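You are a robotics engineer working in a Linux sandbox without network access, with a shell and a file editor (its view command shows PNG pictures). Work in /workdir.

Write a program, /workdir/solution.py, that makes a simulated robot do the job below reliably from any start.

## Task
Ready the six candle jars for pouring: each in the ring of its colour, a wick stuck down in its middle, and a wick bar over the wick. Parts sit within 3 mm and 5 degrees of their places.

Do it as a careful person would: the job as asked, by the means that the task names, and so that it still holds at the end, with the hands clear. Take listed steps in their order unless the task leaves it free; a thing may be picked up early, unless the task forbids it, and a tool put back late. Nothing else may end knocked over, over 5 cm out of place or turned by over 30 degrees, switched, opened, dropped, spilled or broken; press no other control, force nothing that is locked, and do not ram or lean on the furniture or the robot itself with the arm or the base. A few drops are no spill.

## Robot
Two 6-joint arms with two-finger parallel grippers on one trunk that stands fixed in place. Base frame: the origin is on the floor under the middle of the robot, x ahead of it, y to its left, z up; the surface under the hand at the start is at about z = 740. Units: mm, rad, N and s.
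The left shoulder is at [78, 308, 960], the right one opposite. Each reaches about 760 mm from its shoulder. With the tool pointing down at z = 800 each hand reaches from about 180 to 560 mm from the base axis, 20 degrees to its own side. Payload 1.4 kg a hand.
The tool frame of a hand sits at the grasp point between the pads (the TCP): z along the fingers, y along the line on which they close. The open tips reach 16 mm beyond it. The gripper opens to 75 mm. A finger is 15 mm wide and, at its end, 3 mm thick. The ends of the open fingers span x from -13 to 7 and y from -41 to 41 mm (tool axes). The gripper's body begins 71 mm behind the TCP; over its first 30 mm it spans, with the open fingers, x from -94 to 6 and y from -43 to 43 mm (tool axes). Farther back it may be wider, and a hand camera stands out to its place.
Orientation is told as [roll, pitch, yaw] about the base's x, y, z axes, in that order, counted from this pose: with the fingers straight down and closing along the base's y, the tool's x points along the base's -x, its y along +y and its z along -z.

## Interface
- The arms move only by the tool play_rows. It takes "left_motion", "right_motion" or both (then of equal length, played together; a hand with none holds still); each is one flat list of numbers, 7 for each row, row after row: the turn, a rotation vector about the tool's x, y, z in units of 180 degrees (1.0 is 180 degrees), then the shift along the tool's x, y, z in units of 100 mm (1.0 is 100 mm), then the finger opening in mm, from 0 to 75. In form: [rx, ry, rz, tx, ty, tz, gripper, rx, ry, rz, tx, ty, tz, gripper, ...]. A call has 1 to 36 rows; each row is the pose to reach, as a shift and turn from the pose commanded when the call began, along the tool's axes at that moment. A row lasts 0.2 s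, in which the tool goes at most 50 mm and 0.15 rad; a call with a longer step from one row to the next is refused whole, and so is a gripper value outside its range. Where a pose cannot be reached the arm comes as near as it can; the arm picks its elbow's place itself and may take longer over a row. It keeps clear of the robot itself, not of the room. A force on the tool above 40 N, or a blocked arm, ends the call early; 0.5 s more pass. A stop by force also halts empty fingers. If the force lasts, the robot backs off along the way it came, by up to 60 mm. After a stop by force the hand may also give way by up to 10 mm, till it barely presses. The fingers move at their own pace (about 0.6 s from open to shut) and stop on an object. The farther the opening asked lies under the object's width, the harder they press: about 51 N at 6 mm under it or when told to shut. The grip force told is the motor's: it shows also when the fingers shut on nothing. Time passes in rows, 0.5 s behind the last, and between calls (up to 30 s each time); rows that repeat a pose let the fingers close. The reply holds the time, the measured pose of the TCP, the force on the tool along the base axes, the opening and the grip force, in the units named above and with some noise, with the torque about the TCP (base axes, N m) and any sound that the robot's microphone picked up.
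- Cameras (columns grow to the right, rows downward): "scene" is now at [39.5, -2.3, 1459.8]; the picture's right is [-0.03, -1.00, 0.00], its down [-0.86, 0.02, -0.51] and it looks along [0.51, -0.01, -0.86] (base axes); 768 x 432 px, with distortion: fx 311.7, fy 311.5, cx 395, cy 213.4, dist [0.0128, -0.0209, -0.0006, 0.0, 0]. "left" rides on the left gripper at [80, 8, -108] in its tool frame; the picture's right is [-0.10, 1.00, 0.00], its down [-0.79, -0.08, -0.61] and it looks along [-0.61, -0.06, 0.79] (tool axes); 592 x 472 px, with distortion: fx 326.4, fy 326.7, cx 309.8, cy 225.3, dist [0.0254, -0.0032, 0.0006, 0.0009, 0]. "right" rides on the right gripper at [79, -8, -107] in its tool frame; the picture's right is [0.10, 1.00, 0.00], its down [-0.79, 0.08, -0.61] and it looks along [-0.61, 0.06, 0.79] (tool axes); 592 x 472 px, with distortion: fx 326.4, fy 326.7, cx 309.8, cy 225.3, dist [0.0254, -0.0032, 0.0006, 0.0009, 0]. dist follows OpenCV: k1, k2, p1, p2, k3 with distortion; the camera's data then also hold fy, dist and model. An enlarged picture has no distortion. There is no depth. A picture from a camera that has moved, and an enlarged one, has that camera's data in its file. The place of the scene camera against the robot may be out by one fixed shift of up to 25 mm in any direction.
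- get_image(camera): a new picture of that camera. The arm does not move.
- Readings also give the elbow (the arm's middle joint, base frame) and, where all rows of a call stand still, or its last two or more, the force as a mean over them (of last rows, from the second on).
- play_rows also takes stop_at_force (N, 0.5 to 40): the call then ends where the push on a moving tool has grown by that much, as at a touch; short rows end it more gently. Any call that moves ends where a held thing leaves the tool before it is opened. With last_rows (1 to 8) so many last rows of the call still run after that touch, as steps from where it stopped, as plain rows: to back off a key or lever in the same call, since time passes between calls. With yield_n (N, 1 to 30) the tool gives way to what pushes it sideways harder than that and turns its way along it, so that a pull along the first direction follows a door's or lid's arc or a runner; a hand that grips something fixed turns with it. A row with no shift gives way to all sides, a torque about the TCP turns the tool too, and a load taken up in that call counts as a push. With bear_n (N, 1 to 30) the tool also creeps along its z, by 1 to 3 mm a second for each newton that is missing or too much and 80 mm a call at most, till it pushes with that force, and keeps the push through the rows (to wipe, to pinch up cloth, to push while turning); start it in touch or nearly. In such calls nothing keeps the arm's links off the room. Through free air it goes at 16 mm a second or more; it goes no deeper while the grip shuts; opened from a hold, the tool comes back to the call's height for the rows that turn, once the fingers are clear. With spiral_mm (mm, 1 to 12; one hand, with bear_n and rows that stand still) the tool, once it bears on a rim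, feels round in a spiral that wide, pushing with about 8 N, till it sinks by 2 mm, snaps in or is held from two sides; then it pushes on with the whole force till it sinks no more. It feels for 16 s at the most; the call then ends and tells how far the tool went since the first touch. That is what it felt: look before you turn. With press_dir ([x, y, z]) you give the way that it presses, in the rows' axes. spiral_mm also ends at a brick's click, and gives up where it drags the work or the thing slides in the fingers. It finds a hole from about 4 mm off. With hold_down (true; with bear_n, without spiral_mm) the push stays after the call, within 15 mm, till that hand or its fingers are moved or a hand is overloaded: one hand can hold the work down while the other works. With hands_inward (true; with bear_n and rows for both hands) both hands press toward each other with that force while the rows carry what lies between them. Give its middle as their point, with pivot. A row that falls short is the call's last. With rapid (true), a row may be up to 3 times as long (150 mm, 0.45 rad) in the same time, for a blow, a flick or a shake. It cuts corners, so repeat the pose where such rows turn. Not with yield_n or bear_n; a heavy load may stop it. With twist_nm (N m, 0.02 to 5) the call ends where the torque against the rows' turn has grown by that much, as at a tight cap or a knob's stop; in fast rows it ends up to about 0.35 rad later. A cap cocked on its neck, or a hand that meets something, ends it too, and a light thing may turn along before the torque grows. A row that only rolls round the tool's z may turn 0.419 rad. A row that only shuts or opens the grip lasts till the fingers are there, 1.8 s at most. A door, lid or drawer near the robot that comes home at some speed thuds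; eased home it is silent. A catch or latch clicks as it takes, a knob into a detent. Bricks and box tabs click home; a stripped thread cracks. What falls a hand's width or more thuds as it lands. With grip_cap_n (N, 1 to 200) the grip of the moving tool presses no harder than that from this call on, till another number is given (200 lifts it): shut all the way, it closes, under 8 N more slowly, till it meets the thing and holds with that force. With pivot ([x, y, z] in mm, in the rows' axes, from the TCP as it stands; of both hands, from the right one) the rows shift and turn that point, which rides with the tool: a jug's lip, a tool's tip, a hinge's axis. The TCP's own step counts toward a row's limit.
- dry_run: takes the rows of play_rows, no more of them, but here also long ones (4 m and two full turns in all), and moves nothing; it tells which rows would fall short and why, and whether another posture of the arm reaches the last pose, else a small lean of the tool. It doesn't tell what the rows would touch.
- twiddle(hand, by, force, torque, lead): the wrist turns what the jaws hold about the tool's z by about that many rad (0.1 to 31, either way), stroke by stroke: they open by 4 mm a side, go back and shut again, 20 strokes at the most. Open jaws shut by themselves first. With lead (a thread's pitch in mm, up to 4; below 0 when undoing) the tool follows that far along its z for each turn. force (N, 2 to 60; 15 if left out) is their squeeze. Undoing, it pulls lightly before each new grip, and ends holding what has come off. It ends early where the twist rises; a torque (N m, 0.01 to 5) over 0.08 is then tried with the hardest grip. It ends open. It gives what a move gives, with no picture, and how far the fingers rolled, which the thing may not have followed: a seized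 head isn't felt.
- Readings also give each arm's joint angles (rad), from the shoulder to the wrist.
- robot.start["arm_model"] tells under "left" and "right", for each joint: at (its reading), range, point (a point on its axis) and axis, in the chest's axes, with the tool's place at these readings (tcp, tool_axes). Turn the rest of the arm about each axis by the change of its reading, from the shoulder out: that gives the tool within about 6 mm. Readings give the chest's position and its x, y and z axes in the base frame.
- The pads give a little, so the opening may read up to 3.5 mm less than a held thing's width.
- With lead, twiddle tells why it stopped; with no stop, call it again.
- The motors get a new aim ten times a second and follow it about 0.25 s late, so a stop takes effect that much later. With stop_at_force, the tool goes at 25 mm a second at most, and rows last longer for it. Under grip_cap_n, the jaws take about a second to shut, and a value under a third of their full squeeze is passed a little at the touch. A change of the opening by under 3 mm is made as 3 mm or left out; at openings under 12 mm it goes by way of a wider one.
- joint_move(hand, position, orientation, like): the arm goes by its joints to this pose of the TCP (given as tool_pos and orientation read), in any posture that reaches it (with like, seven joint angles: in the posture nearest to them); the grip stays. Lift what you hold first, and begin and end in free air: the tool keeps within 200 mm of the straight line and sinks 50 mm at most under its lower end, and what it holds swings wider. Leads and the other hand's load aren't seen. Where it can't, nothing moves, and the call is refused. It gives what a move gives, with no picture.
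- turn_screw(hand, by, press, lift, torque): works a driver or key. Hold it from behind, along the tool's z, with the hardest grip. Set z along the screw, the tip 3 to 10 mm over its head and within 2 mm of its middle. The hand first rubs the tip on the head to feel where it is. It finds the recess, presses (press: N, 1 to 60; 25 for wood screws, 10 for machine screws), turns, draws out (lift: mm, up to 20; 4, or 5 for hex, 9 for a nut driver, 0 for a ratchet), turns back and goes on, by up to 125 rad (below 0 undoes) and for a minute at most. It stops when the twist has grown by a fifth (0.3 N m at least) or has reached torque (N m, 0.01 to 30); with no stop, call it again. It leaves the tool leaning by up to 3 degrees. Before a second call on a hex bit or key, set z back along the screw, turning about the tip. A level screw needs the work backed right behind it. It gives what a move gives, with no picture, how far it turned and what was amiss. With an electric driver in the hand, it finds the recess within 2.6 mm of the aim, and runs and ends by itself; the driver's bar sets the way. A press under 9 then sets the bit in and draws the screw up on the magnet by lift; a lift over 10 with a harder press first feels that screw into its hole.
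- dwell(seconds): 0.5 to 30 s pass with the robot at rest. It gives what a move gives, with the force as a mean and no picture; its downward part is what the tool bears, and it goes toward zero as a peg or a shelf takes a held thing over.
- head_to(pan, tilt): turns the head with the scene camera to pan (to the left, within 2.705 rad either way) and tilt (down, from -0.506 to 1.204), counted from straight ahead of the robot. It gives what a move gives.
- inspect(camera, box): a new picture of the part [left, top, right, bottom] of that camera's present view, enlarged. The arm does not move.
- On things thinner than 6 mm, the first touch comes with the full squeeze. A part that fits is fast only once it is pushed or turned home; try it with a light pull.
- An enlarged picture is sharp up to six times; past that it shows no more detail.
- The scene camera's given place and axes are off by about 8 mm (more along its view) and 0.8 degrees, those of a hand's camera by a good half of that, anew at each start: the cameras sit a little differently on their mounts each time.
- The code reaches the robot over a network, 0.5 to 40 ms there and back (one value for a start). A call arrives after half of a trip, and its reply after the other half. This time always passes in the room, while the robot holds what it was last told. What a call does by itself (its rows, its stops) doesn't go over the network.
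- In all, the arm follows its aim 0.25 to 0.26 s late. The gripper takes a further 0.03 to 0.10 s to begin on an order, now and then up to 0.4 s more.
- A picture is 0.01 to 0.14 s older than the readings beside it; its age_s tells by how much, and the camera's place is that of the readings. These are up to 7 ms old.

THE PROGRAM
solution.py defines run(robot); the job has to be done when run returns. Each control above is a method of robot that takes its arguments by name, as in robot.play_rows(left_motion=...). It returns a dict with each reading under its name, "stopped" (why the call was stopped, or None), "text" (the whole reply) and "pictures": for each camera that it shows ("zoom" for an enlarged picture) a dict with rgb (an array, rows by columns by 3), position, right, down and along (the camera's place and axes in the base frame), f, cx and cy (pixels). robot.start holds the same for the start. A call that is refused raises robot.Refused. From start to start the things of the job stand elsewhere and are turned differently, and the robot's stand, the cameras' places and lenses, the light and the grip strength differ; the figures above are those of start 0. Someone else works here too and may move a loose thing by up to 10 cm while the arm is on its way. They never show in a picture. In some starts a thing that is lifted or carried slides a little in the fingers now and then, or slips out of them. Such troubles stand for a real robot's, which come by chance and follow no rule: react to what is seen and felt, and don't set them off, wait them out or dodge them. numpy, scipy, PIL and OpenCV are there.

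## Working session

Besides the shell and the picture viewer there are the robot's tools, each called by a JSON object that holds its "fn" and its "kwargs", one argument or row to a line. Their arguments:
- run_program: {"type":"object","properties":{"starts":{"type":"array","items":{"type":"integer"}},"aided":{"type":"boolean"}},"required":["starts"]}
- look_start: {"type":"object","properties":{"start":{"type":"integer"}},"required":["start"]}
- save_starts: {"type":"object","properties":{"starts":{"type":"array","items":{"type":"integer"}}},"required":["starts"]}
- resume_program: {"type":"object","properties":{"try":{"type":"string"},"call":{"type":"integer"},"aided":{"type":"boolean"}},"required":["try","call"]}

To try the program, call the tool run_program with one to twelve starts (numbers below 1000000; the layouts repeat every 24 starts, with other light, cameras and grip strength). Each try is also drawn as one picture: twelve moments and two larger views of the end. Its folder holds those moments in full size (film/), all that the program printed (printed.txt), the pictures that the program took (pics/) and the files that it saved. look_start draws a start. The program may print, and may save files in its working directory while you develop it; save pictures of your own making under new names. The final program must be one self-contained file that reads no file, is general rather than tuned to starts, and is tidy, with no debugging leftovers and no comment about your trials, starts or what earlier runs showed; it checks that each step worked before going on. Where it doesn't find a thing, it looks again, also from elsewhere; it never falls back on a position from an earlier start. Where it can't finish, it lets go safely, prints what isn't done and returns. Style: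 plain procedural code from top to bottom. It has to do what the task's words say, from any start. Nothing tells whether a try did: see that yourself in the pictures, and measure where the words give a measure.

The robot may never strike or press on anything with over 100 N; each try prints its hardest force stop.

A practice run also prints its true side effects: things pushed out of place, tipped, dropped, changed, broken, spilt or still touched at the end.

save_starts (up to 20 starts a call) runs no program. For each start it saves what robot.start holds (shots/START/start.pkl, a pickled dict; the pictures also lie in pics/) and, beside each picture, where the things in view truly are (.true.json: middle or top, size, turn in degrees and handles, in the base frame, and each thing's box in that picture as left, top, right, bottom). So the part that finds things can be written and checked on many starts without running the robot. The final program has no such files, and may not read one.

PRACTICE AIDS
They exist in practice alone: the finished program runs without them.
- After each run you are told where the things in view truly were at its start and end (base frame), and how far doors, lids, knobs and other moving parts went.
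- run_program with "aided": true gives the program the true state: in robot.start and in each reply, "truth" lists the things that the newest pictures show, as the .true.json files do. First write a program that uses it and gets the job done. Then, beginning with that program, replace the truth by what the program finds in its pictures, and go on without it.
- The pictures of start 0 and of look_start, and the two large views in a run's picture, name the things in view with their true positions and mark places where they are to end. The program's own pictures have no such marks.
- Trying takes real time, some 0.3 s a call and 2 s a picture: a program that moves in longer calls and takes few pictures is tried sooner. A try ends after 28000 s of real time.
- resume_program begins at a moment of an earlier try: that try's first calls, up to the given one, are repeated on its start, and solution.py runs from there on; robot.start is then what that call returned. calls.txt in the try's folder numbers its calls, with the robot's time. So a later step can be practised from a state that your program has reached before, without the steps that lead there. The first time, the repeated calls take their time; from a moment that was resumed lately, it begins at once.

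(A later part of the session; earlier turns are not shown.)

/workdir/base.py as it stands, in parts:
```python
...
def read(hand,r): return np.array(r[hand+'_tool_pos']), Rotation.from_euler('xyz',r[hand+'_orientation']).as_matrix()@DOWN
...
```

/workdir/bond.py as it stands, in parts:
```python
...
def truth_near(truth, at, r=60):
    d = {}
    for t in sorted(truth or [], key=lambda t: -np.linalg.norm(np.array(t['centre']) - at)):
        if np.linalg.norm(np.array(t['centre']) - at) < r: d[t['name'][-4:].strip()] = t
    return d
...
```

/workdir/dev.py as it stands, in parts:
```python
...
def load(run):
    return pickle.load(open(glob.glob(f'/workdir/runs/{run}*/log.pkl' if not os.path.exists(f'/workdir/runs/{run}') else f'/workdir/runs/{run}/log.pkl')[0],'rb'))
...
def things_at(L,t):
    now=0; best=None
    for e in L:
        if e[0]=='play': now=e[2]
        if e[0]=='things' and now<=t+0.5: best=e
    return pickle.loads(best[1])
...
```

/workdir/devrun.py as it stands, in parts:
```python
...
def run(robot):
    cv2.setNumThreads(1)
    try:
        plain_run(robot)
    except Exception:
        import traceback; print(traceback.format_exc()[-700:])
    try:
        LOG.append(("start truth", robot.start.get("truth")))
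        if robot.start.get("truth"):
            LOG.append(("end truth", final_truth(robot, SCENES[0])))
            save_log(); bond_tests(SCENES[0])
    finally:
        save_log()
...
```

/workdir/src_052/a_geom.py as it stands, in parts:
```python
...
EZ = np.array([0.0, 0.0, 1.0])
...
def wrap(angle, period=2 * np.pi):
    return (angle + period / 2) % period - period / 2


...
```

```bash
cd /workdir && cat > t92.py <<'E'
from dev import *
for f in sorted(glob.glob('runs/%s_start*/log.pkl'%sys.argv[1])):
    L=pickle.load(open(f,'rb')); H={r:'' for r in range(6)}; out=[]
    for e in L:
        if e[0]!='note': continue
        v=e[3]
        if e[1]=='MOVE' and v[2] is not None and v[0]!='jar': H[v[2]]+=' '+v[0][0].upper()
        if e[1]=='CENTRED': H[v[0]]+='c'
        if e[1]=='PRESSED': H[v[0]]+='p'
        if e[1]=='SIDE': H[v[0]]+='.'
        if e[1]=='RESULT' and v[1] is not None: out.append('%s:%s'%('S' if v[1] else 'FAIL',H[v[0]]))
    print(f[14:16],' | '.join(out))
E
python3 t92.py 053; python3 t92.py 052
```

```text
48 S: Wp. Bp | S: Wp. Bpp. | S: Wp. Bp. | FAIL: Wp. Bp. | S: Wp. Bp. | S: Wp. Bp.cp.
49 S: Wp. Bp. | FAIL: Wppp.cp. Bppp. | S: Wp. Bpcpppp.p. | S: Wp. Bppp. | S: Wp. Bpp.
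50 S: Wp. Bp. | FAIL: Wp. Bp. | S: Wpp. Bp. | S: Wp. B Bpppp. | S: Wpp. Bppp | S: Wp. Bp. Bp.
51 FAIL: Wp. Bcp. | S: Wp. Bpp. | S: Wp. Bp | S: Wp. Bpp. | S: Wp. Bpp. | FAIL: Wp.cp.c B
52 S: Wp. Bp. | S: Wp. Bp | S: Wp. Bp. | S: Wp. Bppp. | FAIL: Wp. Bpp. | FAIL: Wppp. Bp.
53 S: Wp. Bp. | S: Wp. Bpp. | FAIL: Wp. Bp. | S: Wp. Bppp. | S: Wp. Bpp. | S: Wp. Bppp.
54 FAIL: Wppp. Bpp. | S: Wp. Bcp. Bp. | S: Wp. Bp. | S: Wp. Bp. Bpp. | S: Wp. Bpppp.pp. | S: Wp. Bp. Bp.
55 FAIL: Wp. Bpp.cp. | S: Wp. Bp. | S: Wp. B B B B Bp. | S: Wppcp. Bp. | FAIL: Wp. B Bp.cpp.cpppp. W B | S: Wp. Bp.
56 S: Wp. Bp. | FAIL: Wp. Bp. | FAIL: Wp. Bp. | FAIL: Wp. Bppp. | FAIL: Wp. Bp. | FAIL: Wp. Bpp.
57 S: Wp. Bp. | FAIL: Wp. Bp. | S: Wp. Bpppp.ppp. | S: Wcp. Bppp. | S: Wp. Bp. | S: Wp. Bp.
58 S: Wp. Bpp. | S: Wp. Bppp. | FAIL: Wpp. Bp. | S: Wp. Bp. | S: Wcpp. Bp. | FAIL: Wp. Bp.
59 S: Wpppp. Bp. | S: Wp. Bp. | S: Wp. Bp. | FAIL: Wpp. Bppp. | S: Wp. Bcp. | S: Wppp. Bp.
0/ FAIL: Wp.
1/ S: Wp. | S: Wp.cp. | S: Wp.cp.cp. | S: Wp.cp.cp.cp. | FAIL: Wp.cp.cp.cp.cp. B
10 S: Wcp. | S: Wcp.cp. | S: Wcp.cp.cp. | S: Wcp.cp.cp.cp. | S: Wcp.cp.cp.cp.cp. B
11 S: Wp. | S: Wp.cp. | S: Wp.cp.cp. | S: Wp.cp.cp.cp. | S: Wp.cp.cp.cp.cp. B
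19 S: Wp. | S: Wp.cp. | S: Wp.cp.cp. | S: Wp.cp.cp.cp. | FAIL: Wp.cp.cp.cp.cp. B
2/ 
3/ S: Wp. | S: Wp.cp. | FAIL: Wp.cp.cp. | FAIL: Wp.cp.cp.cp. | FAIL: Wp.cp.cp.cp.cppp. B
4/ FAIL: W | FAIL: Wc | FAIL: Wcc | FAIL: Wccc | FAIL: Wccccppp. B B
5/ S: Wp. | S: Wp.cp. | S: Wp.cp.cp. | S: Wp.cp.cp.cp. | FAIL: Wp.cp.cp.cp.cppp. B
6/ S: Wp. | S: Wp.cp. | S: Wp.cp.cp. | S: Wp.cp.cp.cp. | FAIL: Wp.cp.cp.cp.cp. B
7/ S: Wp. | S: Wp.cp. | S: Wp.cp.cp. | S: Wp.cp.cp.cp. | FAIL: Wp.cp.cp.cp.cp. B
8/ S: Wp. | S: Wp.cp. | S: Wp.cp.cp. | S: Wp.cp.cp.cp. | FAIL: Wp.cp.cp.cp.cp. B
```

```bash
cd /workdir && cat > t93.py <<'E'
from dev import *
exec(open('bond.py').read())
np.set_printoptions(precision=0,suppress=True,linewidth=250,floatmode='fixed')
rows=[]
for f in sorted(glob.glob('runs/%s_start*/log.pkl'%sys.argv[1])):
    L=pickle.load(open(f,'rb')); looks=[]; th=things_at(L,1e9); E=[e for e in L if e[0]=='end truth'][0][1]
    for e in L:
        if e[0]=='look': looks.append(e)
        if e[0]=='note' and e[1]=='RESULT' and e[3][1] is not None:
            s=''; ring=e[3][0]
            for k in (-4,-3,-2,-1):
                lk=looks[k]; d=truth_near(lk[7],lk[5][:3,3]-(45*EZ if k==-4 else 0),75)
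                if len(d)>=3:
                    c=lambda n: np.array(d[n]['centre'])
                    s+=' | b-j%s w-j%s y%d t%d/%d/%d'%((c('bar')-c('jar'))[:2],(c('wick')-c('jar'))[:2],wrap(d['bar']['yaw']-90,180),d['jar']['tilt'],d['bar']['tilt'],d['wick']['tilt'])
                else: s+=' | '+','.join(d)
            rows.append((e[3][1],f[14:16],ring,s.replace('.','').replace('[ ','[').replace('  ',' ')))
for r in sorted(rows)[:45]: print('S' if r[0] else 'F',*r[1:])
E
python3 t93.py 053
```

```text
F 48 0  | bar,jar | bar,jar | bar,jar | bar,jar
F 49 5  | bar,jar | bar,jar | bar,jar | bar,jar
F 50 5  | b-j[-1 -1] w-j[92 0] y0 t0/0/0 | bar,jar | bar,jar | bar,jar
F 51 1  | jar,wick | jar,wick | wick,jar | wick,jar
F 51 3  | jar,bar | bar,jar | jar,bar | bar,jar
F 52 1  | b-j[-1 0] w-j[0 2] y1 t0/0/0 | b-j[-1 0] w-j[1 2] y1 t1/1/1 | b-j[-1 24] w-j[1 19] y3 t46/46/46 | b-j[0 2] w-j[1 9] y3 t2/2/1
F 52 2  | bar,jar | bar,jar | bar,jar | bar,jar
F 53 4  | bar,jar | bar,jar | jar,bar | bar,jar
F 54 3  | b-j[1 0] w-j[ 1 -92] y0 t0/0/0 | bar,jar | bar,jar | bar,jar
F 55 2  | b-j[-1 1] w-j[0 1] y-4 t0/0/0 | b-j[2 0] w-j[1 0] y-4 t2/2/2 | b-j[2 24] w-j[3 20] y-5 t46/46/45 | b-j[2 2] w-j[3 8] y-3 t2/2/2
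F 55 3  | jar | jar | jar | jar
F 56 0  | b-j[-1 1] w-j[0 0] y-2 t0/0/20 | b-j[0 0] w-j[-1 -7] y-2 t1/1/9 | b-j[ 1 -25] w-j[-1 -21] y-8 t46/46/39 | b-j[1 -1] w-j[-1 -8] y-6 t1/1/7
F 56 1  | b-j[0 0] w-j[0 1] y0 t0/0/0 | b-j[1 1] w-j[1 2] y0 t2/2/2 | b-j[1 24] w-j[2 19] y0 t46/46/45 | b-j[1 1] w-j[1 8] y0 t2/2/2
F 56 2  | b-j[0 0] w-j[0 -1] y0 t0/0/0 | b-j[0 1] w-j[-1 -1] y1 t1/1/1 | b-j[1 24] w-j[3 20] y4 t46/46/43 | b-j[1 2] w-j[2 9] y3 t1/1/2
F 56 4  | bar,jar | bar,jar | bar,jar | bar,jar
F 56 5  | jar,wick | jar,wick | wick,jar | wick,jar
F 57 5  | jar,bar | bar,jar | jar,bar | bar,jar
F 58 1  | wick,jar | jar,wick | jar,wick | jar,wick
F 58 4  | bar,jar | bar,jar | jar,bar | bar,jar
F 59 0  | bar,jar | bar,jar | bar,jar | bar,jar
S 48 1  | b-j[-1 1] w-j[1 -1] y-1 t0/0/0 | b-j[1 1] w-j[2 -1] y0 t3/3/3 | b-j[0 25] w-j[1 14] y0 t47/47/47 | b-j[1 2] w-j[1 -1] y1 t3/3/3
S 48 2  | b-j[1 0] w-j[1 -1] y0 t0/0/0 | b-j[0 1] w-j[0 -1] y0 t2/2/2 | b-j[1 24] w-j[1 13] y1 t46/46/46 | b-j[1 1] w-j[1 -1] y1 t2/2/2
S 48 3  | b-j[0 0] w-j[-1 -1] y0 t0/0/0 | b-j[0 -1] w-j[-1 -2] y0 t1/1/1 | b-j[0 24] w-j[-1 13] y1 t45/45/45 | b-j[1 1] w-j[0 -2] y0 t1/1/1
S 48 4  | b-j[0 1] w-j[1 0] y0 t0/0/0 | b-j[2 0] w-j[2 -1] y0 t2/2/2 | b-j[2 24] w-j[1 14] y1 t45/45/45 | b-j[1 1] w-j[1 0] y0 t2/2/2
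S 48 5  | jar,wick | jar,wick | jar,wick | jar,wick
S 49 1  | b-j[0 1] w-j[-1 -1] y0 t0/0/0 | b-j[1 1] w-j[0 0] y0 t1/1/1 | b-j[1 24] w-j[0 14] y0 t46/46/46 | b-j[1 1] w-j[0 0] y0 t1/1/1
S 49 2  | jar,wick | jar,wick | jar,wick | jar,wick
S 49 3  | b-j[0 0] w-j[1 0] y0 t0/0/0 | b-j[1 0] w-j[2 0] y0 t1/1/1 | b-j[ 1 -24] w-j[ 1 -14] y0 t46/46/46 | b-j[1 -2] w-j[1 0] y-1 t1/1/1
S 49 4  | b-j[-1 0] w-j[0 0] y0 t0/0/0 | b-j[-1 1] w-j[0 0] y0 t1/1/1 | b-j[-2 24] w-j[-1 15] y1 t46/46/46 | b-j[0 2] w-j[0 1] y3 t1/1/1
S 50 0  | b-j[0 0] w-j[1 0] y1 t0/0/0 | b-j[1 0] w-j[2 -1] y1 t1/1/1 | b-j[ 1 -24] w-j[ 2 -15] y1 t46/46/46 | b-j[0 -1] w-j[1 -1] y0 t1/1/1
S 50 1  | b-j[0 0] w-j[0 0] y0 t0/0/0 | b-j[0 0] w-j[1 0] y0 t1/1/1 | b-j[ 1 -25] w-j[ 1 -15] y0 t46/46/46 | b-j[0 -1] w-j[1 0] y-1 t1/1/1
S 50 2  | b-j[1 1] w-j[1 1] y1 t0/0/0 | b-j[1 1] w-j[0 1] y1 t2/2/2 | b-j[1 24] w-j[1 15] y1 t46/46/46 | b-j[2 1] w-j[1 0] y1 t2/2/2
S 50 3  | b-j[93 0] w-j[1 0] y1 t0/0/0 | jar,wick | jar,wick | jar,wick
S 50 4  | b-j[0 -1] w-j[-1 -1] y0 t0/0/0 | b-j[2 1] w-j[0 0] y0 t2/2/2 | b-j[2 25] w-j[0 14] y0 t47/47/47 | b-j[1 2] w-j[0 0] y1 t3/3/3
S 51 0  | b-j[0 0] w-j[0 0] y-2 t0/0/0 | b-j[1 0] w-j[1 0] y-2 t2/2/2 | b-j[ 1 -25] w-j[ 1 -15] y-2 t46/46/46 | b-j[2 -1] w-j[1 -1] y-2 t3/3/3
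S 51 2  | b-j[0 -1] w-j[0 -1] y-1 t0/0/0 | b-j[0 0] w-j[0 0] y-1 t2/2/2 | b-j[0 24] w-j[0 14] y-2 t46/46/46 | b-j[0 2] w-j[0 0] y-1 t2/2/2
S 51 4  | b-j[0 0] w-j[-1 -1] y0 t0/0/0 | b-j[1 0] w-j[0 0] y0 t0/0/0 | b-j[1 24] w-j[-1 14] y0 t46/46/46 | b-j[0 1] w-j[-1 0] y0 t1/1/1
S 51 5  | b-j[1 0] w-j[0 0] y1 t0/0/0 | b-j[0 0] w-j[0 0] y1 t1/1/1 | b-j[1 24] w-j[0 14] y1 t47/47/47 | b-j[0 1] w-j[0 0] y1 t1/1/1
S 52 0  | b-j[0 0] w-j[1 1] y0 t0/0/0 | b-j[1 -1] w-j[1 0] y0 t1/1/2 | b-j[ 0 -23] w-j[ 1 -13] y2 t42/42/42 | b-j[0 1] w-j[1 2] y1 t3/3/3
S 52 3  | b-j[-1 0] w-j[-1 0] y0 t0/0/0 | b-j[0 0] w-j[0 0] y0 t1/1/1 | b-j[ 1 -24] w-j[ 0 -14] y0 t46/46/46 | b-j[0 -1] w-j[0 0] y0 t1/1/1
S 52 4  | b-j[0 0] w-j[1 1] y0 t0/0/0 | b-j[0 -1] w-j[1 0] y0 t2/2/2 | b-j[ 2 -25] w-j[ 1 -14] y-1 t47/47/47 | b-j[2 -2] w-j[2 1] y-1 t2/2/2
S 52 5  | jar,wick | jar,wick | wick,jar | jar,wick
S 53 0  | b-j[1 0] w-j[1 -2] y2 t0/0/0 | b-j[2 -1] w-j[1 -2] y2 t2/2/2 | b-j[ 2 -24] w-j[ 1 -15] y4 t46/46/46 | b-j[2 -2] w-j[1 -2] y2 t2/2/2
S 53 1  | b-j[0 0] w-j[-1 0] y1 t0/0/0 | b-j[0 0] w-j[-1 0] y1 t2/2/2 | b-j[ 1 -25] w-j[ 0 -15] y1 t47/47/47 | b-j[1 -1] w-j[-1 0] y0 t2/2/2
S 53 2  | b-j[-1 0] w-j[-1 0] y0 t0/0/0 | b-j[0 1] w-j[-1 1] y0 t2/2/2 | b-j[0 24] w-j[-1 14] y-1 t46/46/46 | b-j[0 1] w-j[-1 0] y0 t2/2/2
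```

```bash
cd /workdir; ls; wc -l src/*.py devrun.py devtools.py
```

```text
_resume.py
acc.py
an1.py
an2.py
an3.py
base.py
bond.py
build.py
cals.pkl
dev.py
devrun.py
devtools.py
ed.py
exp1.py
exp10.py
exp11.py
exp12.py
exp13.py
exp14.py
exp15.py
exp16.py
exp16h.py
exp17.py
exp17h.py
exp18.py
exp19.py
exp19h.py
exp2.py
exp20.py
exp21.py
exp22.py
exp22a.py
exp23.py
exp24.py
exp25.py
exp26.py
exp27.py
exp27h.py
exp3.py
exp4.py
exp5.py
exp6.py
exp7.py
exp8.py
exp9.py
firsts.pkl
firsts2.pkl
kin.py
lint.py
mkfirsts.py
mont.py
p1.py
p2.py
p3.py
p4.py
p5.py
pics
rows048.pkl
rows049.pkl
rows053.pkl
runs
shots
solution.py
src
src_019
src_020
src_022
src_046
src_048
src_049
src_052
start0
state.py
summ.py
t0.py
t1.py
t10.py
t11.py
t12.py
t13.py
t14.py
t15.py
t16.py
t17.py
t18.py
t19.py
t2.py
t20.py
t21.py
t22.py
t23.py
t24.py
t25.py
t26.py
t27.py
t28.py
t29.py
t3.py
t30.py
t31.py
t32.py
t33.py
t34.py
t35.py
t36.py
t37.py
t38.py
t39.py
t4.py
t40.py
t41.py
t42.py
t43.py
t44.py
t45.py
t46.py
t47.py
t48.py
t49.py
t5.py
t50.py
t51.py
t52.py
t53.py
t54.py
t55.py
t56.py
t57.py
t58.py
t59.py
t6.py
t60.py
t61.py
t62.py
t63.py
t64.py
t65.py
t66.py
t67.py
t68.py
t69.py
t7.py
t70.py
t71.py
t72.py
t73.py
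t74.py
t75.py
t76.py
t77.py
t78.py
t79.py
t8.py
t80.py
t81.py
t82.py
t83.py
t84.py
t85.py
t86.py
t87.py
t88.py
t89.py
t9.py
t90.py
t91.py
t92.py
t93.py
tools.py
v
   168 src/a_geom.py
   166 src/b_shapes.py
   172 src/c_vision.py
   302 src/d_arm.py
   437 src/e_scene.py
   367 src/f_plan.py
   424 src/g_hands.py
   167 src/h_job.py
    93 devrun.py
    23 devtools.py
  2319 total
```

```bash
cd /workdir; cat src/g_hands.py
```

```text
# ---------------------------------------------------------------- picking up and setting down
# While a part is held, arm.hold is its pose in the tool's axes. The pads centre what they hold, so
# held parts show by how much the fingers lie beside where the calibration has them: arm.aside.

WEIGHT = {"jar": 1.0, "wick": 0.0, "bar": 0.1}
GRIP_RANGE = {"jar": (51.0, 61.0), "wick": (0.8, 6.0), "bar": (12.5, 20.0)}
MISFIT_ACCEPTED = {"jar": 0.9, "wick": 0.65, "bar": 0.65}


def travel(scene, arm, goal, load=None):
    """Takes the hand, with the thing that it holds, to a posture in free air."""
    points = apply(arm.hold, part_skin(load.kind)) if load else np.zeros((0, 3))
    follow(arm, [[q] for q in route(arm, goal, obstacles(scene, load), points)])


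def park(scene, arm):
    if np.abs(arm.q - parked(arm)).max() > 0.1:
        travel(scene, arm, parked(arm))
        synchronise(arm)


def slide(arm, tool, pace=0.5, free=True):
    follow(arm, [straight(arm, tool_pose(arm), tool)], pace, free)


def rise(arm, height):
    slide(arm, shifted(tool_pose(arm), height * EZ), free=False)


def held_pose(arm):
    return tool_pose(arm) @ arm.hold


def holds(arm, kind):
    return GRIP_RANGE[kind][0] < arm.width < GRIP_RANGE[kind][1]


def check_grip(arm, kind):
    if not holds(arm, kind):
        raise Trouble("the fingers do not hold the %s" % kind)


def grip(arm, kind):
    set_grip(arm, 0)
    check_grip(arm, kind)


def unstick(arm, wick):
    """Rocks a held wick, so that its glue does not take the jar along."""
    q, wick.stuck = arm.q.copy(), False
    for turn in (0.022, 0.0):
        follow(arm, [[q + [0, 0, 0, 0, turn, 0]]], 0.3, False)


def hover_over(scene, stance):
    """Takes the open hand to a stance's height above it, and gives the view from there."""
    stance.arm.grip = stance.opening
    travel(scene, stance.arm, nearest_joints(stance.arm, shifted(stance.tool, stance.lift * EZ)))
    return look(stance.arm)


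def see_again(scene, view, thing):
    """Where a view from the hand shows a thing that is about to be taken."""
    if thing.ring is not None:
        seen = see_seated(scene, view, thing.kind, thing.ring, thing.pose)
        if seen is None:
            thing.good = None
            raise Trouble("the %s is not seen at its ring" % thing.kind)
        return seen
    near, far = (recognise(scene, view, thing.kind, thing.pose, 0.12, shift) for shift in ((3, 3, 0.7), (8, 8, 0.7)))
    seen = far if far and (not near or far.merit > 1.2 * near.merit) else near
    note("pick", view, thing.kind, thing.pose, seen and seen.pose, seen and seen.support)  # DEV
    if seen is None:
        scene.misses.append(thing.pose)
        raise Trouble("the %s is not where it was" % thing.kind)
    return seen.pose


def reach_for(scene, thing, stance):
    """Brings the open fingers round a thing, and moves the stance to where the thing is found."""
    arm, kind = stance.arm, thing.kind
    seen = see_again(scene, hover_over(scene, stance), thing)
    change, thing.pose = upright(seen) @ inv(upright(thing.pose)), seen
    stance.tool, stance.part = change @ stance.tool, change @ stance.part
    slide(arm, shifted(stance.tool, 7 * EZ))
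    aim(arm, TCP, stance.tool[:3, 3], 1.0)
    sink(arm, TCP, stance.tool[2, 3])
    miss = tool_pose(arm)[:3, 3] - stance.tool[:3, 3]
    note("reached", None, miss)  # DEV
    if miss[2] > 3:
        sink(arm, TCP, stance.tool[2, 3])
    if tool_pose(arm)[2, 3] > stance.tool[2, 3] + 5:
        raise Trouble("the fingers do not get down to the %s" % kind)


def take(scene, thing, stance):
    """Grips a thing. The pads centre it and turn it their way, but leave its swing between them as it is."""
    arm = stance.arm
    reach_for(scene, thing, stance)
    grip(arm, thing.kind)
    planned = inv(stance.tool) @ stance.part
    arm.hold = nudged(planned, step_to(planned, inv(tool_pose(arm)) @ stance.part) * [1, 0, 1, 0, 1, 0])
    note("grip", None, thing.kind, arm.hold[:3, 3], arm.width)  # DEV
    arm.load = WEIGHT[thing.kind]
    for other in stack(scene, thing.ring) if thing.ring is not None else ():
        other.stuck = False
    if thing.kind == "wick" and thing.ring is not None:
        unstick(arm, thing)
    thing.ring = thing.good = None


def turn_bar(scene, thing, stance):
    """Turns a lying bar: open fingers close on it and open again, shut ones push its end round."""
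    arm = stance.arm
    reach_for(scene, thing, stance)
    thing.pose = stance.part
    if stance.opening:
        set_grip(arm, 0)
        note("pinch", None, stance.arm.width)  # DEV
        let_go(arm, arm.width + 15, stance.lift)
    else:
        slide(arm, shifted(stance.tool, stance.stroke), 0.2)
        note("swung", None, tool_pose(arm)[:3, 3] - stance.tool[:3, 3] - stance.stroke)  # DEV
        rise(arm, stance.lift)


def let_go(arm, opening, lift):
    set_grip(arm, min(opening, OPEN))
    arm.hold, arm.load = None, 0.0
    rise(arm, lift)


def see_load(arm, kind, inside=None):
    """Takes a picture and corrects the hold by it; the part may have slid and swung between the pads.

    A bar may be seen end-on and a wick may be hidden inside a jar; then the grip alone shows that they are held.
    """
    check_grip(arm, kind)
    view = look(arm)
    T, hidden = view.tool @ arm.hold, inside and jar_wall(view, inside.pose)
    swing = np.r_[np.cross(view.tool[:3, 1], view.tool[:3, :3] @ arm.hold[:3, 3]), view.tool[:3, 1]]
    fits = []
    for slip, sway in ((0.2, 0.2),) if inside else ((2.5, 1.5), (6.0, 6.0)):
        spread = np.c_[leeway((slip, 1.2, slip), (0.7 * DEG, 0, 0.7 * DEG), view.tool[:3, :3]), swing * sway * DEG]
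        fits.append(fit(view, kind, T, spread, hidden))
        note("held", view, kind, T, fits[-1].pose, fits[-1].support, fits[-1].count)  # DEV
    seen = fits[-1] if fits[-1].support > fits[0].support + 0.07 else fits[0]
    if seen.support > 0.45:
        arm.hold = inv(view.tool) @ seen.pose
        if kind != "bar":
            arm.aside += 0.4 * (apply(arm.hold, GRIP_HEIGHT[kind] * EZ)[1] - arm.aside)
    elif kind != "bar" and not inside:
        raise Trouble("the %s is not seen in the hand" % kind)
    view.masked |= cover(view, [apply(view.tool @ arm.hold, piece) for piece in PIECES[kind]])
    return view


def goal_for(scene, view, kind, ring):
    goal = see_goal(scene, view, kind, ring)
    if goal is None:
        raise Trouble("the jar is not seen in its ring")
    return goal[:3, 3]


def bring(arm, stance, place, pace=0.5):
    """Takes the held part straight to a place, turned as planned."""
    slide(arm, pose(place, stance.part[:3, :3]) @ inv(arm.hold), pace)


def carry_over(scene, thing, stance, aside=0.0):
    part = shifted(stance.part, stance.lift * EZ + aside)
    travel(scene, stance.arm, nearest_joints(stance.arm, part @ inv(stance.arm.hold)), thing)


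def lower(arm, goal, depth, tolerance):
    """Lowers the held part's foot through goal and on by depth, and gives how far above goal it ends."""
    foot = arm.hold[:3, 3]
    miss = aim(arm, foot, goal, tolerance)
    note("aimed", None, miss, held_pose(arm)[:3, 3] - goal)  # DEV
    sink(arm, foot, goal[2] - depth)
    note("sunk", None, held_pose(arm)[:3, 3] - goal, lean(held_pose(arm)) / DEG)  # DEV
    return held_pose(arm)[2, 3] - goal[2]


def set_down(scene, thing, stance):
    """Sets the held thing down on the table or the card."""
    arm = stance.arm
    carry_over(scene, thing, stance)
    bring(arm, stance, stance.part[:3, 3] + 8 * EZ)
    lower(arm, stance.part[:3, 3], 1.5, 2.0)
    thing.pose = stance.part
    let_go(arm, RELEASE_OPENING[thing.kind], stance.lift)


def place_jar(scene, stance, ring, aside):
    arm = stance.arm
    goal = goal_for(scene, see_load(arm, "jar"), "jar", ring)
    for _ in range(3):
        bring(arm, stance, goal + (POCKET_DEPTH + 8) * EZ)
        goal = goal_for(scene, see_load(arm, "jar"), "jar", ring) + aside
        lower(arm, goal + (POCKET_DEPTH - 2) * EZ, 2.0, 0.6)
        glide(arm, arm.hold[:3, 3], goal - 1.5 * EZ)
        note("down", None, held_pose(arm)[:3, 3] - goal, lean(held_pose(arm)) / DEG)  # DEV
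        if held_pose(arm)[2, 3] < goal[2] + POCKET_DEPTH / 2:
            return
    raise Trouble("the jar does not go into its ring")


def stand_wick(arm, goal):
    """Stands the held wick on the floor of a jar, and gives by how much it misses the goal."""
    lower(arm, goal, 1.0, 0.5)
    for _ in range(3):
        if np.linalg.norm(held_pose(arm)[:2, 3] - goal[:2]) > 1.0:
            glide(arm, arm.hold[:3, 3], goal + 6 * EZ)
            lower(arm, goal, 1.0, 0.5)
    return (held_pose(arm)[:3, 3] - goal) * [1, 1, 0]


def place_wick(scene, stance, ring):
    arm = stance.arm
    goal = goal_for(scene, see_load(arm, "wick"), "wick", ring)
    bring(arm, stance, goal + 8 * EZ)
    return stand_wick(arm, goal_for(scene, see_load(arm, "wick", seated(scene, "jar", ring)), "wick", ring))


def slot_offset(stance):
    """How far the middle of the slot lies beside that of the underside, for a bar that is held rolled."""
    return BAR_HEIGHT / 2 * (stance.part[:3, 2] * [1, 1, 0])


def see_wick(scene, view, ring):
    """Corrects a seated wick's place by a view from the hand, and gives what was measured."""
    seen, wick = measure(scene, view, "wick", ring), seated(scene, "wick", ring)
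    if seen is None:
        wick.good = None
        raise Trouble("the wick is not seen in its jar")
    wick.pose = seen.pose
    return seen


def thread_bar(scene, stance, ring):
    """Brings the bar's slot down over the wick's tip."""
    arm, slot = stance.arm, slot_offset(stance)
    wick = see_wick(scene, see_load(arm, "bar"), ring)
    seated(scene, "wick", ring).stuck = False
    tip = apply(wick.shown, WICK_HEIGHT * EZ)
    goal = apply(wick.goal, (SEAT_HEIGHT["bar"] - SEAT_HEIGHT["wick"]) * EZ)
    bring(arm, stance, tip - slot + 7 * EZ)
    lower(arm, tip - slot / 2, 5.0, 0.7)
    bring(arm, stance, goal - slot + 10 * EZ, 0.25)
    if held_pose(arm)[2, 3] > tip[2] - 8:
        raise Trouble("the bar does not go over the wick")


def land_bar(scene, stance, ring):
    """Sets the threaded bar on the jar's rim; held rolled, it touches with its lower edge first."""
    goal = goal_for(scene, see_load(stance.arm, "bar"), "bar", ring)
    touch = BAR_HALF[1] * np.sin(lean(stance.part))
    lower(stance.arm, goal - slot_offset(stance) + (touch + 2.5) * EZ, 2.5, 0.6)


def check_seat(scene, view, thing):
    """Settles by a view from the hand whether a part sits well, sits amiss, or is not at its seat at all."""
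    seen = measure(scene, view, thing.kind, thing.ring) or measure(scene, view, thing.kind, thing.ring, STRAY_LEEWAY)
    thing.looks += 1
    if seen is None:
        if thing.looks >= MOST_LOOKS:
            scene.misses.append(thing.pose)
            lost = KINDS[KINDS.index(thing.kind):]
            scene.things = [other for other in scene.things if other.ring != thing.ring or other.kind not in lost]
        raise Trouble("the %s is not seen at its place" % thing.kind)
    note("CHECK", None, thing.kind, thing.ring, seen.misfit, lean(seen.pose) / DEG)  # DEV
    tries = scene.tries[thing.kind, thing.ring]
    caught = thing.kind == "jar" and lean(seen.pose) > CAUGHT and tries < 4 and len(stack(scene, thing.ring)) == 1
    accepted = np.clip(MISFIT_ACCEPTED[thing.kind] + 0.1 * (tries - 1), 0.65, 0.9)
    thing.pose, thing.good = seen.pose, seen.misfit < accepted and not caught


def place(scene, thing, stance, ring, threaded):
    """Seats the held thing and looks whether it sits well. A bar may be on its wick already."""
    arm, kind, off = stance.arm, thing.kind, 0.0
    if threaded:
        bring(arm, stance, held_pose(arm)[:3, 3] + 9 * EZ, 0.25)
    elif kind == "bar":
        carry_over(scene, thing, stance, -20 * np.sign(stance.part[0, 1]) * stance.part[:3, 1])
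        thread_bar(scene, stance, ring)
    else:
        carry_over(scene, thing, stance)
    if kind == "jar":
        place_jar(scene, stance, ring, np.clip(20 * thing.pose[:3, 2], -0.8, 0.8) * [1, 1, 0])
    elif kind == "wick":
        off = place_wick(scene, stance, ring)
    else:
        land_bar(scene, stance, ring)
    thing.pose = shifted(seat(scene, kind, ring), goal_shift(scene, kind, ring) + off)
    thing.ring, thing.good, thing.looks = ring, None, 0
    scene.tries[kind, ring] += 1
    let_go(arm, stance.opening, stance.lift)
    check_seat(scene, look(arm), thing)


# ---------------------------------------------------------------- sticking a wick down
# The glue takes only under a firm, straight push, and lets go if the wick is tilted by half a degree.

FIRM_PRESS, LIGHT_PRESS, PRESS_TRIES = 13.0, 6.0, 4
DRIFT_ALLOWED = np.array([1.0, 0.45])  # of the pressing fingertips: along their heading and across it
WELL_CENTRED = 1.5


def reach_for_wick(scene, wick, stance):
    """Brings the open fingertips evenly round a seated wick's end, and gives what was seen of the wick."""
    arm, point = stance.arm, PINCH + [0, stance.arm.aside, 0]
    stance.tool = pinch_pose(wick.pose, stance.tool[:3, :3])
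    slide(arm, shifted(stance.tool, 8 * EZ))
    seen = see_wick(scene, look(arm), wick.ring)
    end = apply(seen.shown, PINCH_HEIGHT * EZ)
    for attempt in range(6):
        aim(arm, point, end, 0.45, 0.2 * DEG)
        sink(arm, point, end[2], free=True)
        relax(arm, 3)
        tool = tool_pose(arm)
        miss = apply(tool, point) - end
        note("at wick", None, miss @ rz(heading(-stance.tool[:3, 0])), tool[2, 1] / DEG)  # DEV
        uneven = max(abs(miss @ tool[:3, 1]) / 0.45, abs(tool[2, 1]) / (0.2 * DEG))
        if miss[2] < 3.5 and uneven < 1 + 0.1 * attempt ** 2:
            return seen
    raise Trouble("the fingers do not get down to the wick")


def centre_wick(scene, wick, stance):
    """Lifts a seated wick a little and sets it down in the middle."""
    arm, seen = stance.arm, reach_for_wick(scene, wick, stance)
    grip(arm, "wick")
    arm.hold = inv(tool_pose(arm)) @ seen.shown
    arm.hold[1, 3] += arm.aside - apply(arm.hold, PINCH_HEIGHT * EZ)[1]
    unstick(arm, wick)
    glide(arm, arm.hold[:3, 3], held_pose(arm)[:3, 3] + 6 * EZ)
    wick.pose = shifted(wick.pose, (seen.goal - seen.shown)[:3, 3] + stand_wick(arm, seen.goal[:3, 3]))
    note("CENTRED", None, wick.ring, (seen.shown - seen.goal)[:3, 3], held_pose(arm)[:3, 3] - seen.goal[:3, 3])  # DEV
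    set_grip(arm, stance.opening)
    arm.hold = None


def pinch_place(scene, arm, ring):
    """Where the fingertips are against a jar, by the hand's camera."""
    view = look(arm)
    jar = see_seated(scene, view, "jar", ring, seated(scene, "jar", ring).pose, STEADY_LEEWAY)
    if jar is None:
        raise Trouble("the jar is not seen in its ring")
    return apply(view.tool, PINCH) - apply(jar, JAR_HEIGHT * EZ)


def press_once(scene, wick, stance):
    """Pinches a seated wick's end and presses it down; tells whether it was pressed hard and straight enough.

    The push is eased before the fingers open, or else the hand would plunge.
    """
    arm = stance.arm
    reach_for_wick(scene, wick, stance)
    start = pinch_place(scene, arm, wick.ring)
    q0 = arm.q.copy()  # DEV
    grip(arm, "wick")
    q1, f0, roll = arm.q.copy(), arm.force[2], tool_pose(arm)[2, 1] / DEG  # DEV
    foot = PINCH - PINCH_HEIGHT * tool_pose(arm)[2, :3]
    force = bear_down(arm, foot, FIRM_PRESS)
    drift, felt = (pinch_place(scene, arm, wick.ring) - start) * [1, 1, 0], arm.force[2]
    q2 = arm.q.copy()  # DEV
    bear_down(arm, foot, LIGHT_PRESS)
    back, q3, held, f1 = pinch_place(scene, arm, wick.ring) - start, arm.q.copy(), apply(tool_pose(arm), PINCH), arm.force[2]  # DEV
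    arm.grip = stance.opening
    relax(arm, 1)
    wick.pose = shifted(wick.pose, drift)
    across = rz(heading(stance.tool[:3, 0]))[:, :2]
    H = rz(heading(-stance.tool[:3, 0]))  # DEV
    note("PRESSED", None, wick.ring, dict(force=force, f0=f0, felt=felt, f1=f1, drift=drift @ H, back=back @ H, roll=roll, h=start[2] - 26, rel=(apply(tool_pose(arm), PINCH) - held) @ H, tilt=np.arccos(-stance.tool[2, 2]) / DEG, bend=elbow_bend(q0) / DEG, grip=(q1 - q0) * 1e3, dq=(q2 - q1) * 1e3, dq2=(q3 - q2) * 1e3, dq3=(arm.q - q3) * 1e3, q=q0, hand=arm.hand))  # DEV
    return felt > 0.6 * force and np.linalg.norm(drift @ across / DRIFT_ALLOWED) < 1


def check_wick(scene, arm, wick):
    """Looks whether a wick and its bar sit well. A view does not tell how far away a wick is, so it takes two."""
    view, parts = look(arm), stack(scene, wick.ring)[1:]
    for thing in parts:
        thing.looks, thing.good = 0, None
    for thing in parts:
        check_seat(scene, view, thing)
    stance = side_stance(scene, arm, wick.pose, unit((wick.pose - view.camera)[:3, 3] * [1, 1, 0]))
    if stance:
        before = wick.pose  # DEV
        travel(scene, arm, stance.q)
        wick.good = None
        check_seat(scene, look(arm), wick)
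        note("SIDE", None, wick.ring, (before - seated(scene, "jar", wick.ring).pose)[:2, 3], (wick.pose - seated(scene, "jar", wick.ring).pose)[:2, 3], wick_truth(wick))  # DEV


def press_wick(scene, wick):
    """Sticks a seated wick down in the middle of its jar."""
    stance = press_stance(scene, wick)
    scene.tries["press", wick.ring] += 1
    if stance is None:
        raise Trouble("no hand can press the wick of ring %d" % (wick.ring + 1))
    arm = stance.arm
    for other in scene.arms:
        if other is not arm:
            park(scene, other)
    scene.setbacks.append(stance.tool)
    arm.grip, wick.stuck = stance.opening, False
    travel(scene, arm, nearest_joints(arm, shifted(stance.tool, stance.lift * EZ)))
    try:
        off = (wick.pose - seat(scene, "wick", wick.ring))[:3, 3] - goal_shift(scene, "wick", wick.ring)
        if np.linalg.norm(off[:2]) > WELL_CENTRED:
            centre_wick(scene, wick, stance)
        wick.stuck = any(press_once(scene, wick, stance) for _ in range(PRESS_TRIES))
    finally:
        if arm.grip < stance.opening:
            arm.grip, arm.hold = stance.opening, None
            relax(arm, 2)
        wick.good = None
        slide(arm, shifted(stance.tool, stance.lift * EZ))
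    check_wick(scene, arm, wick)
    if wick.stuck and wick.good:
        scene.setbacks.pop()
        scene.tries["press", wick.ring] = 0
```

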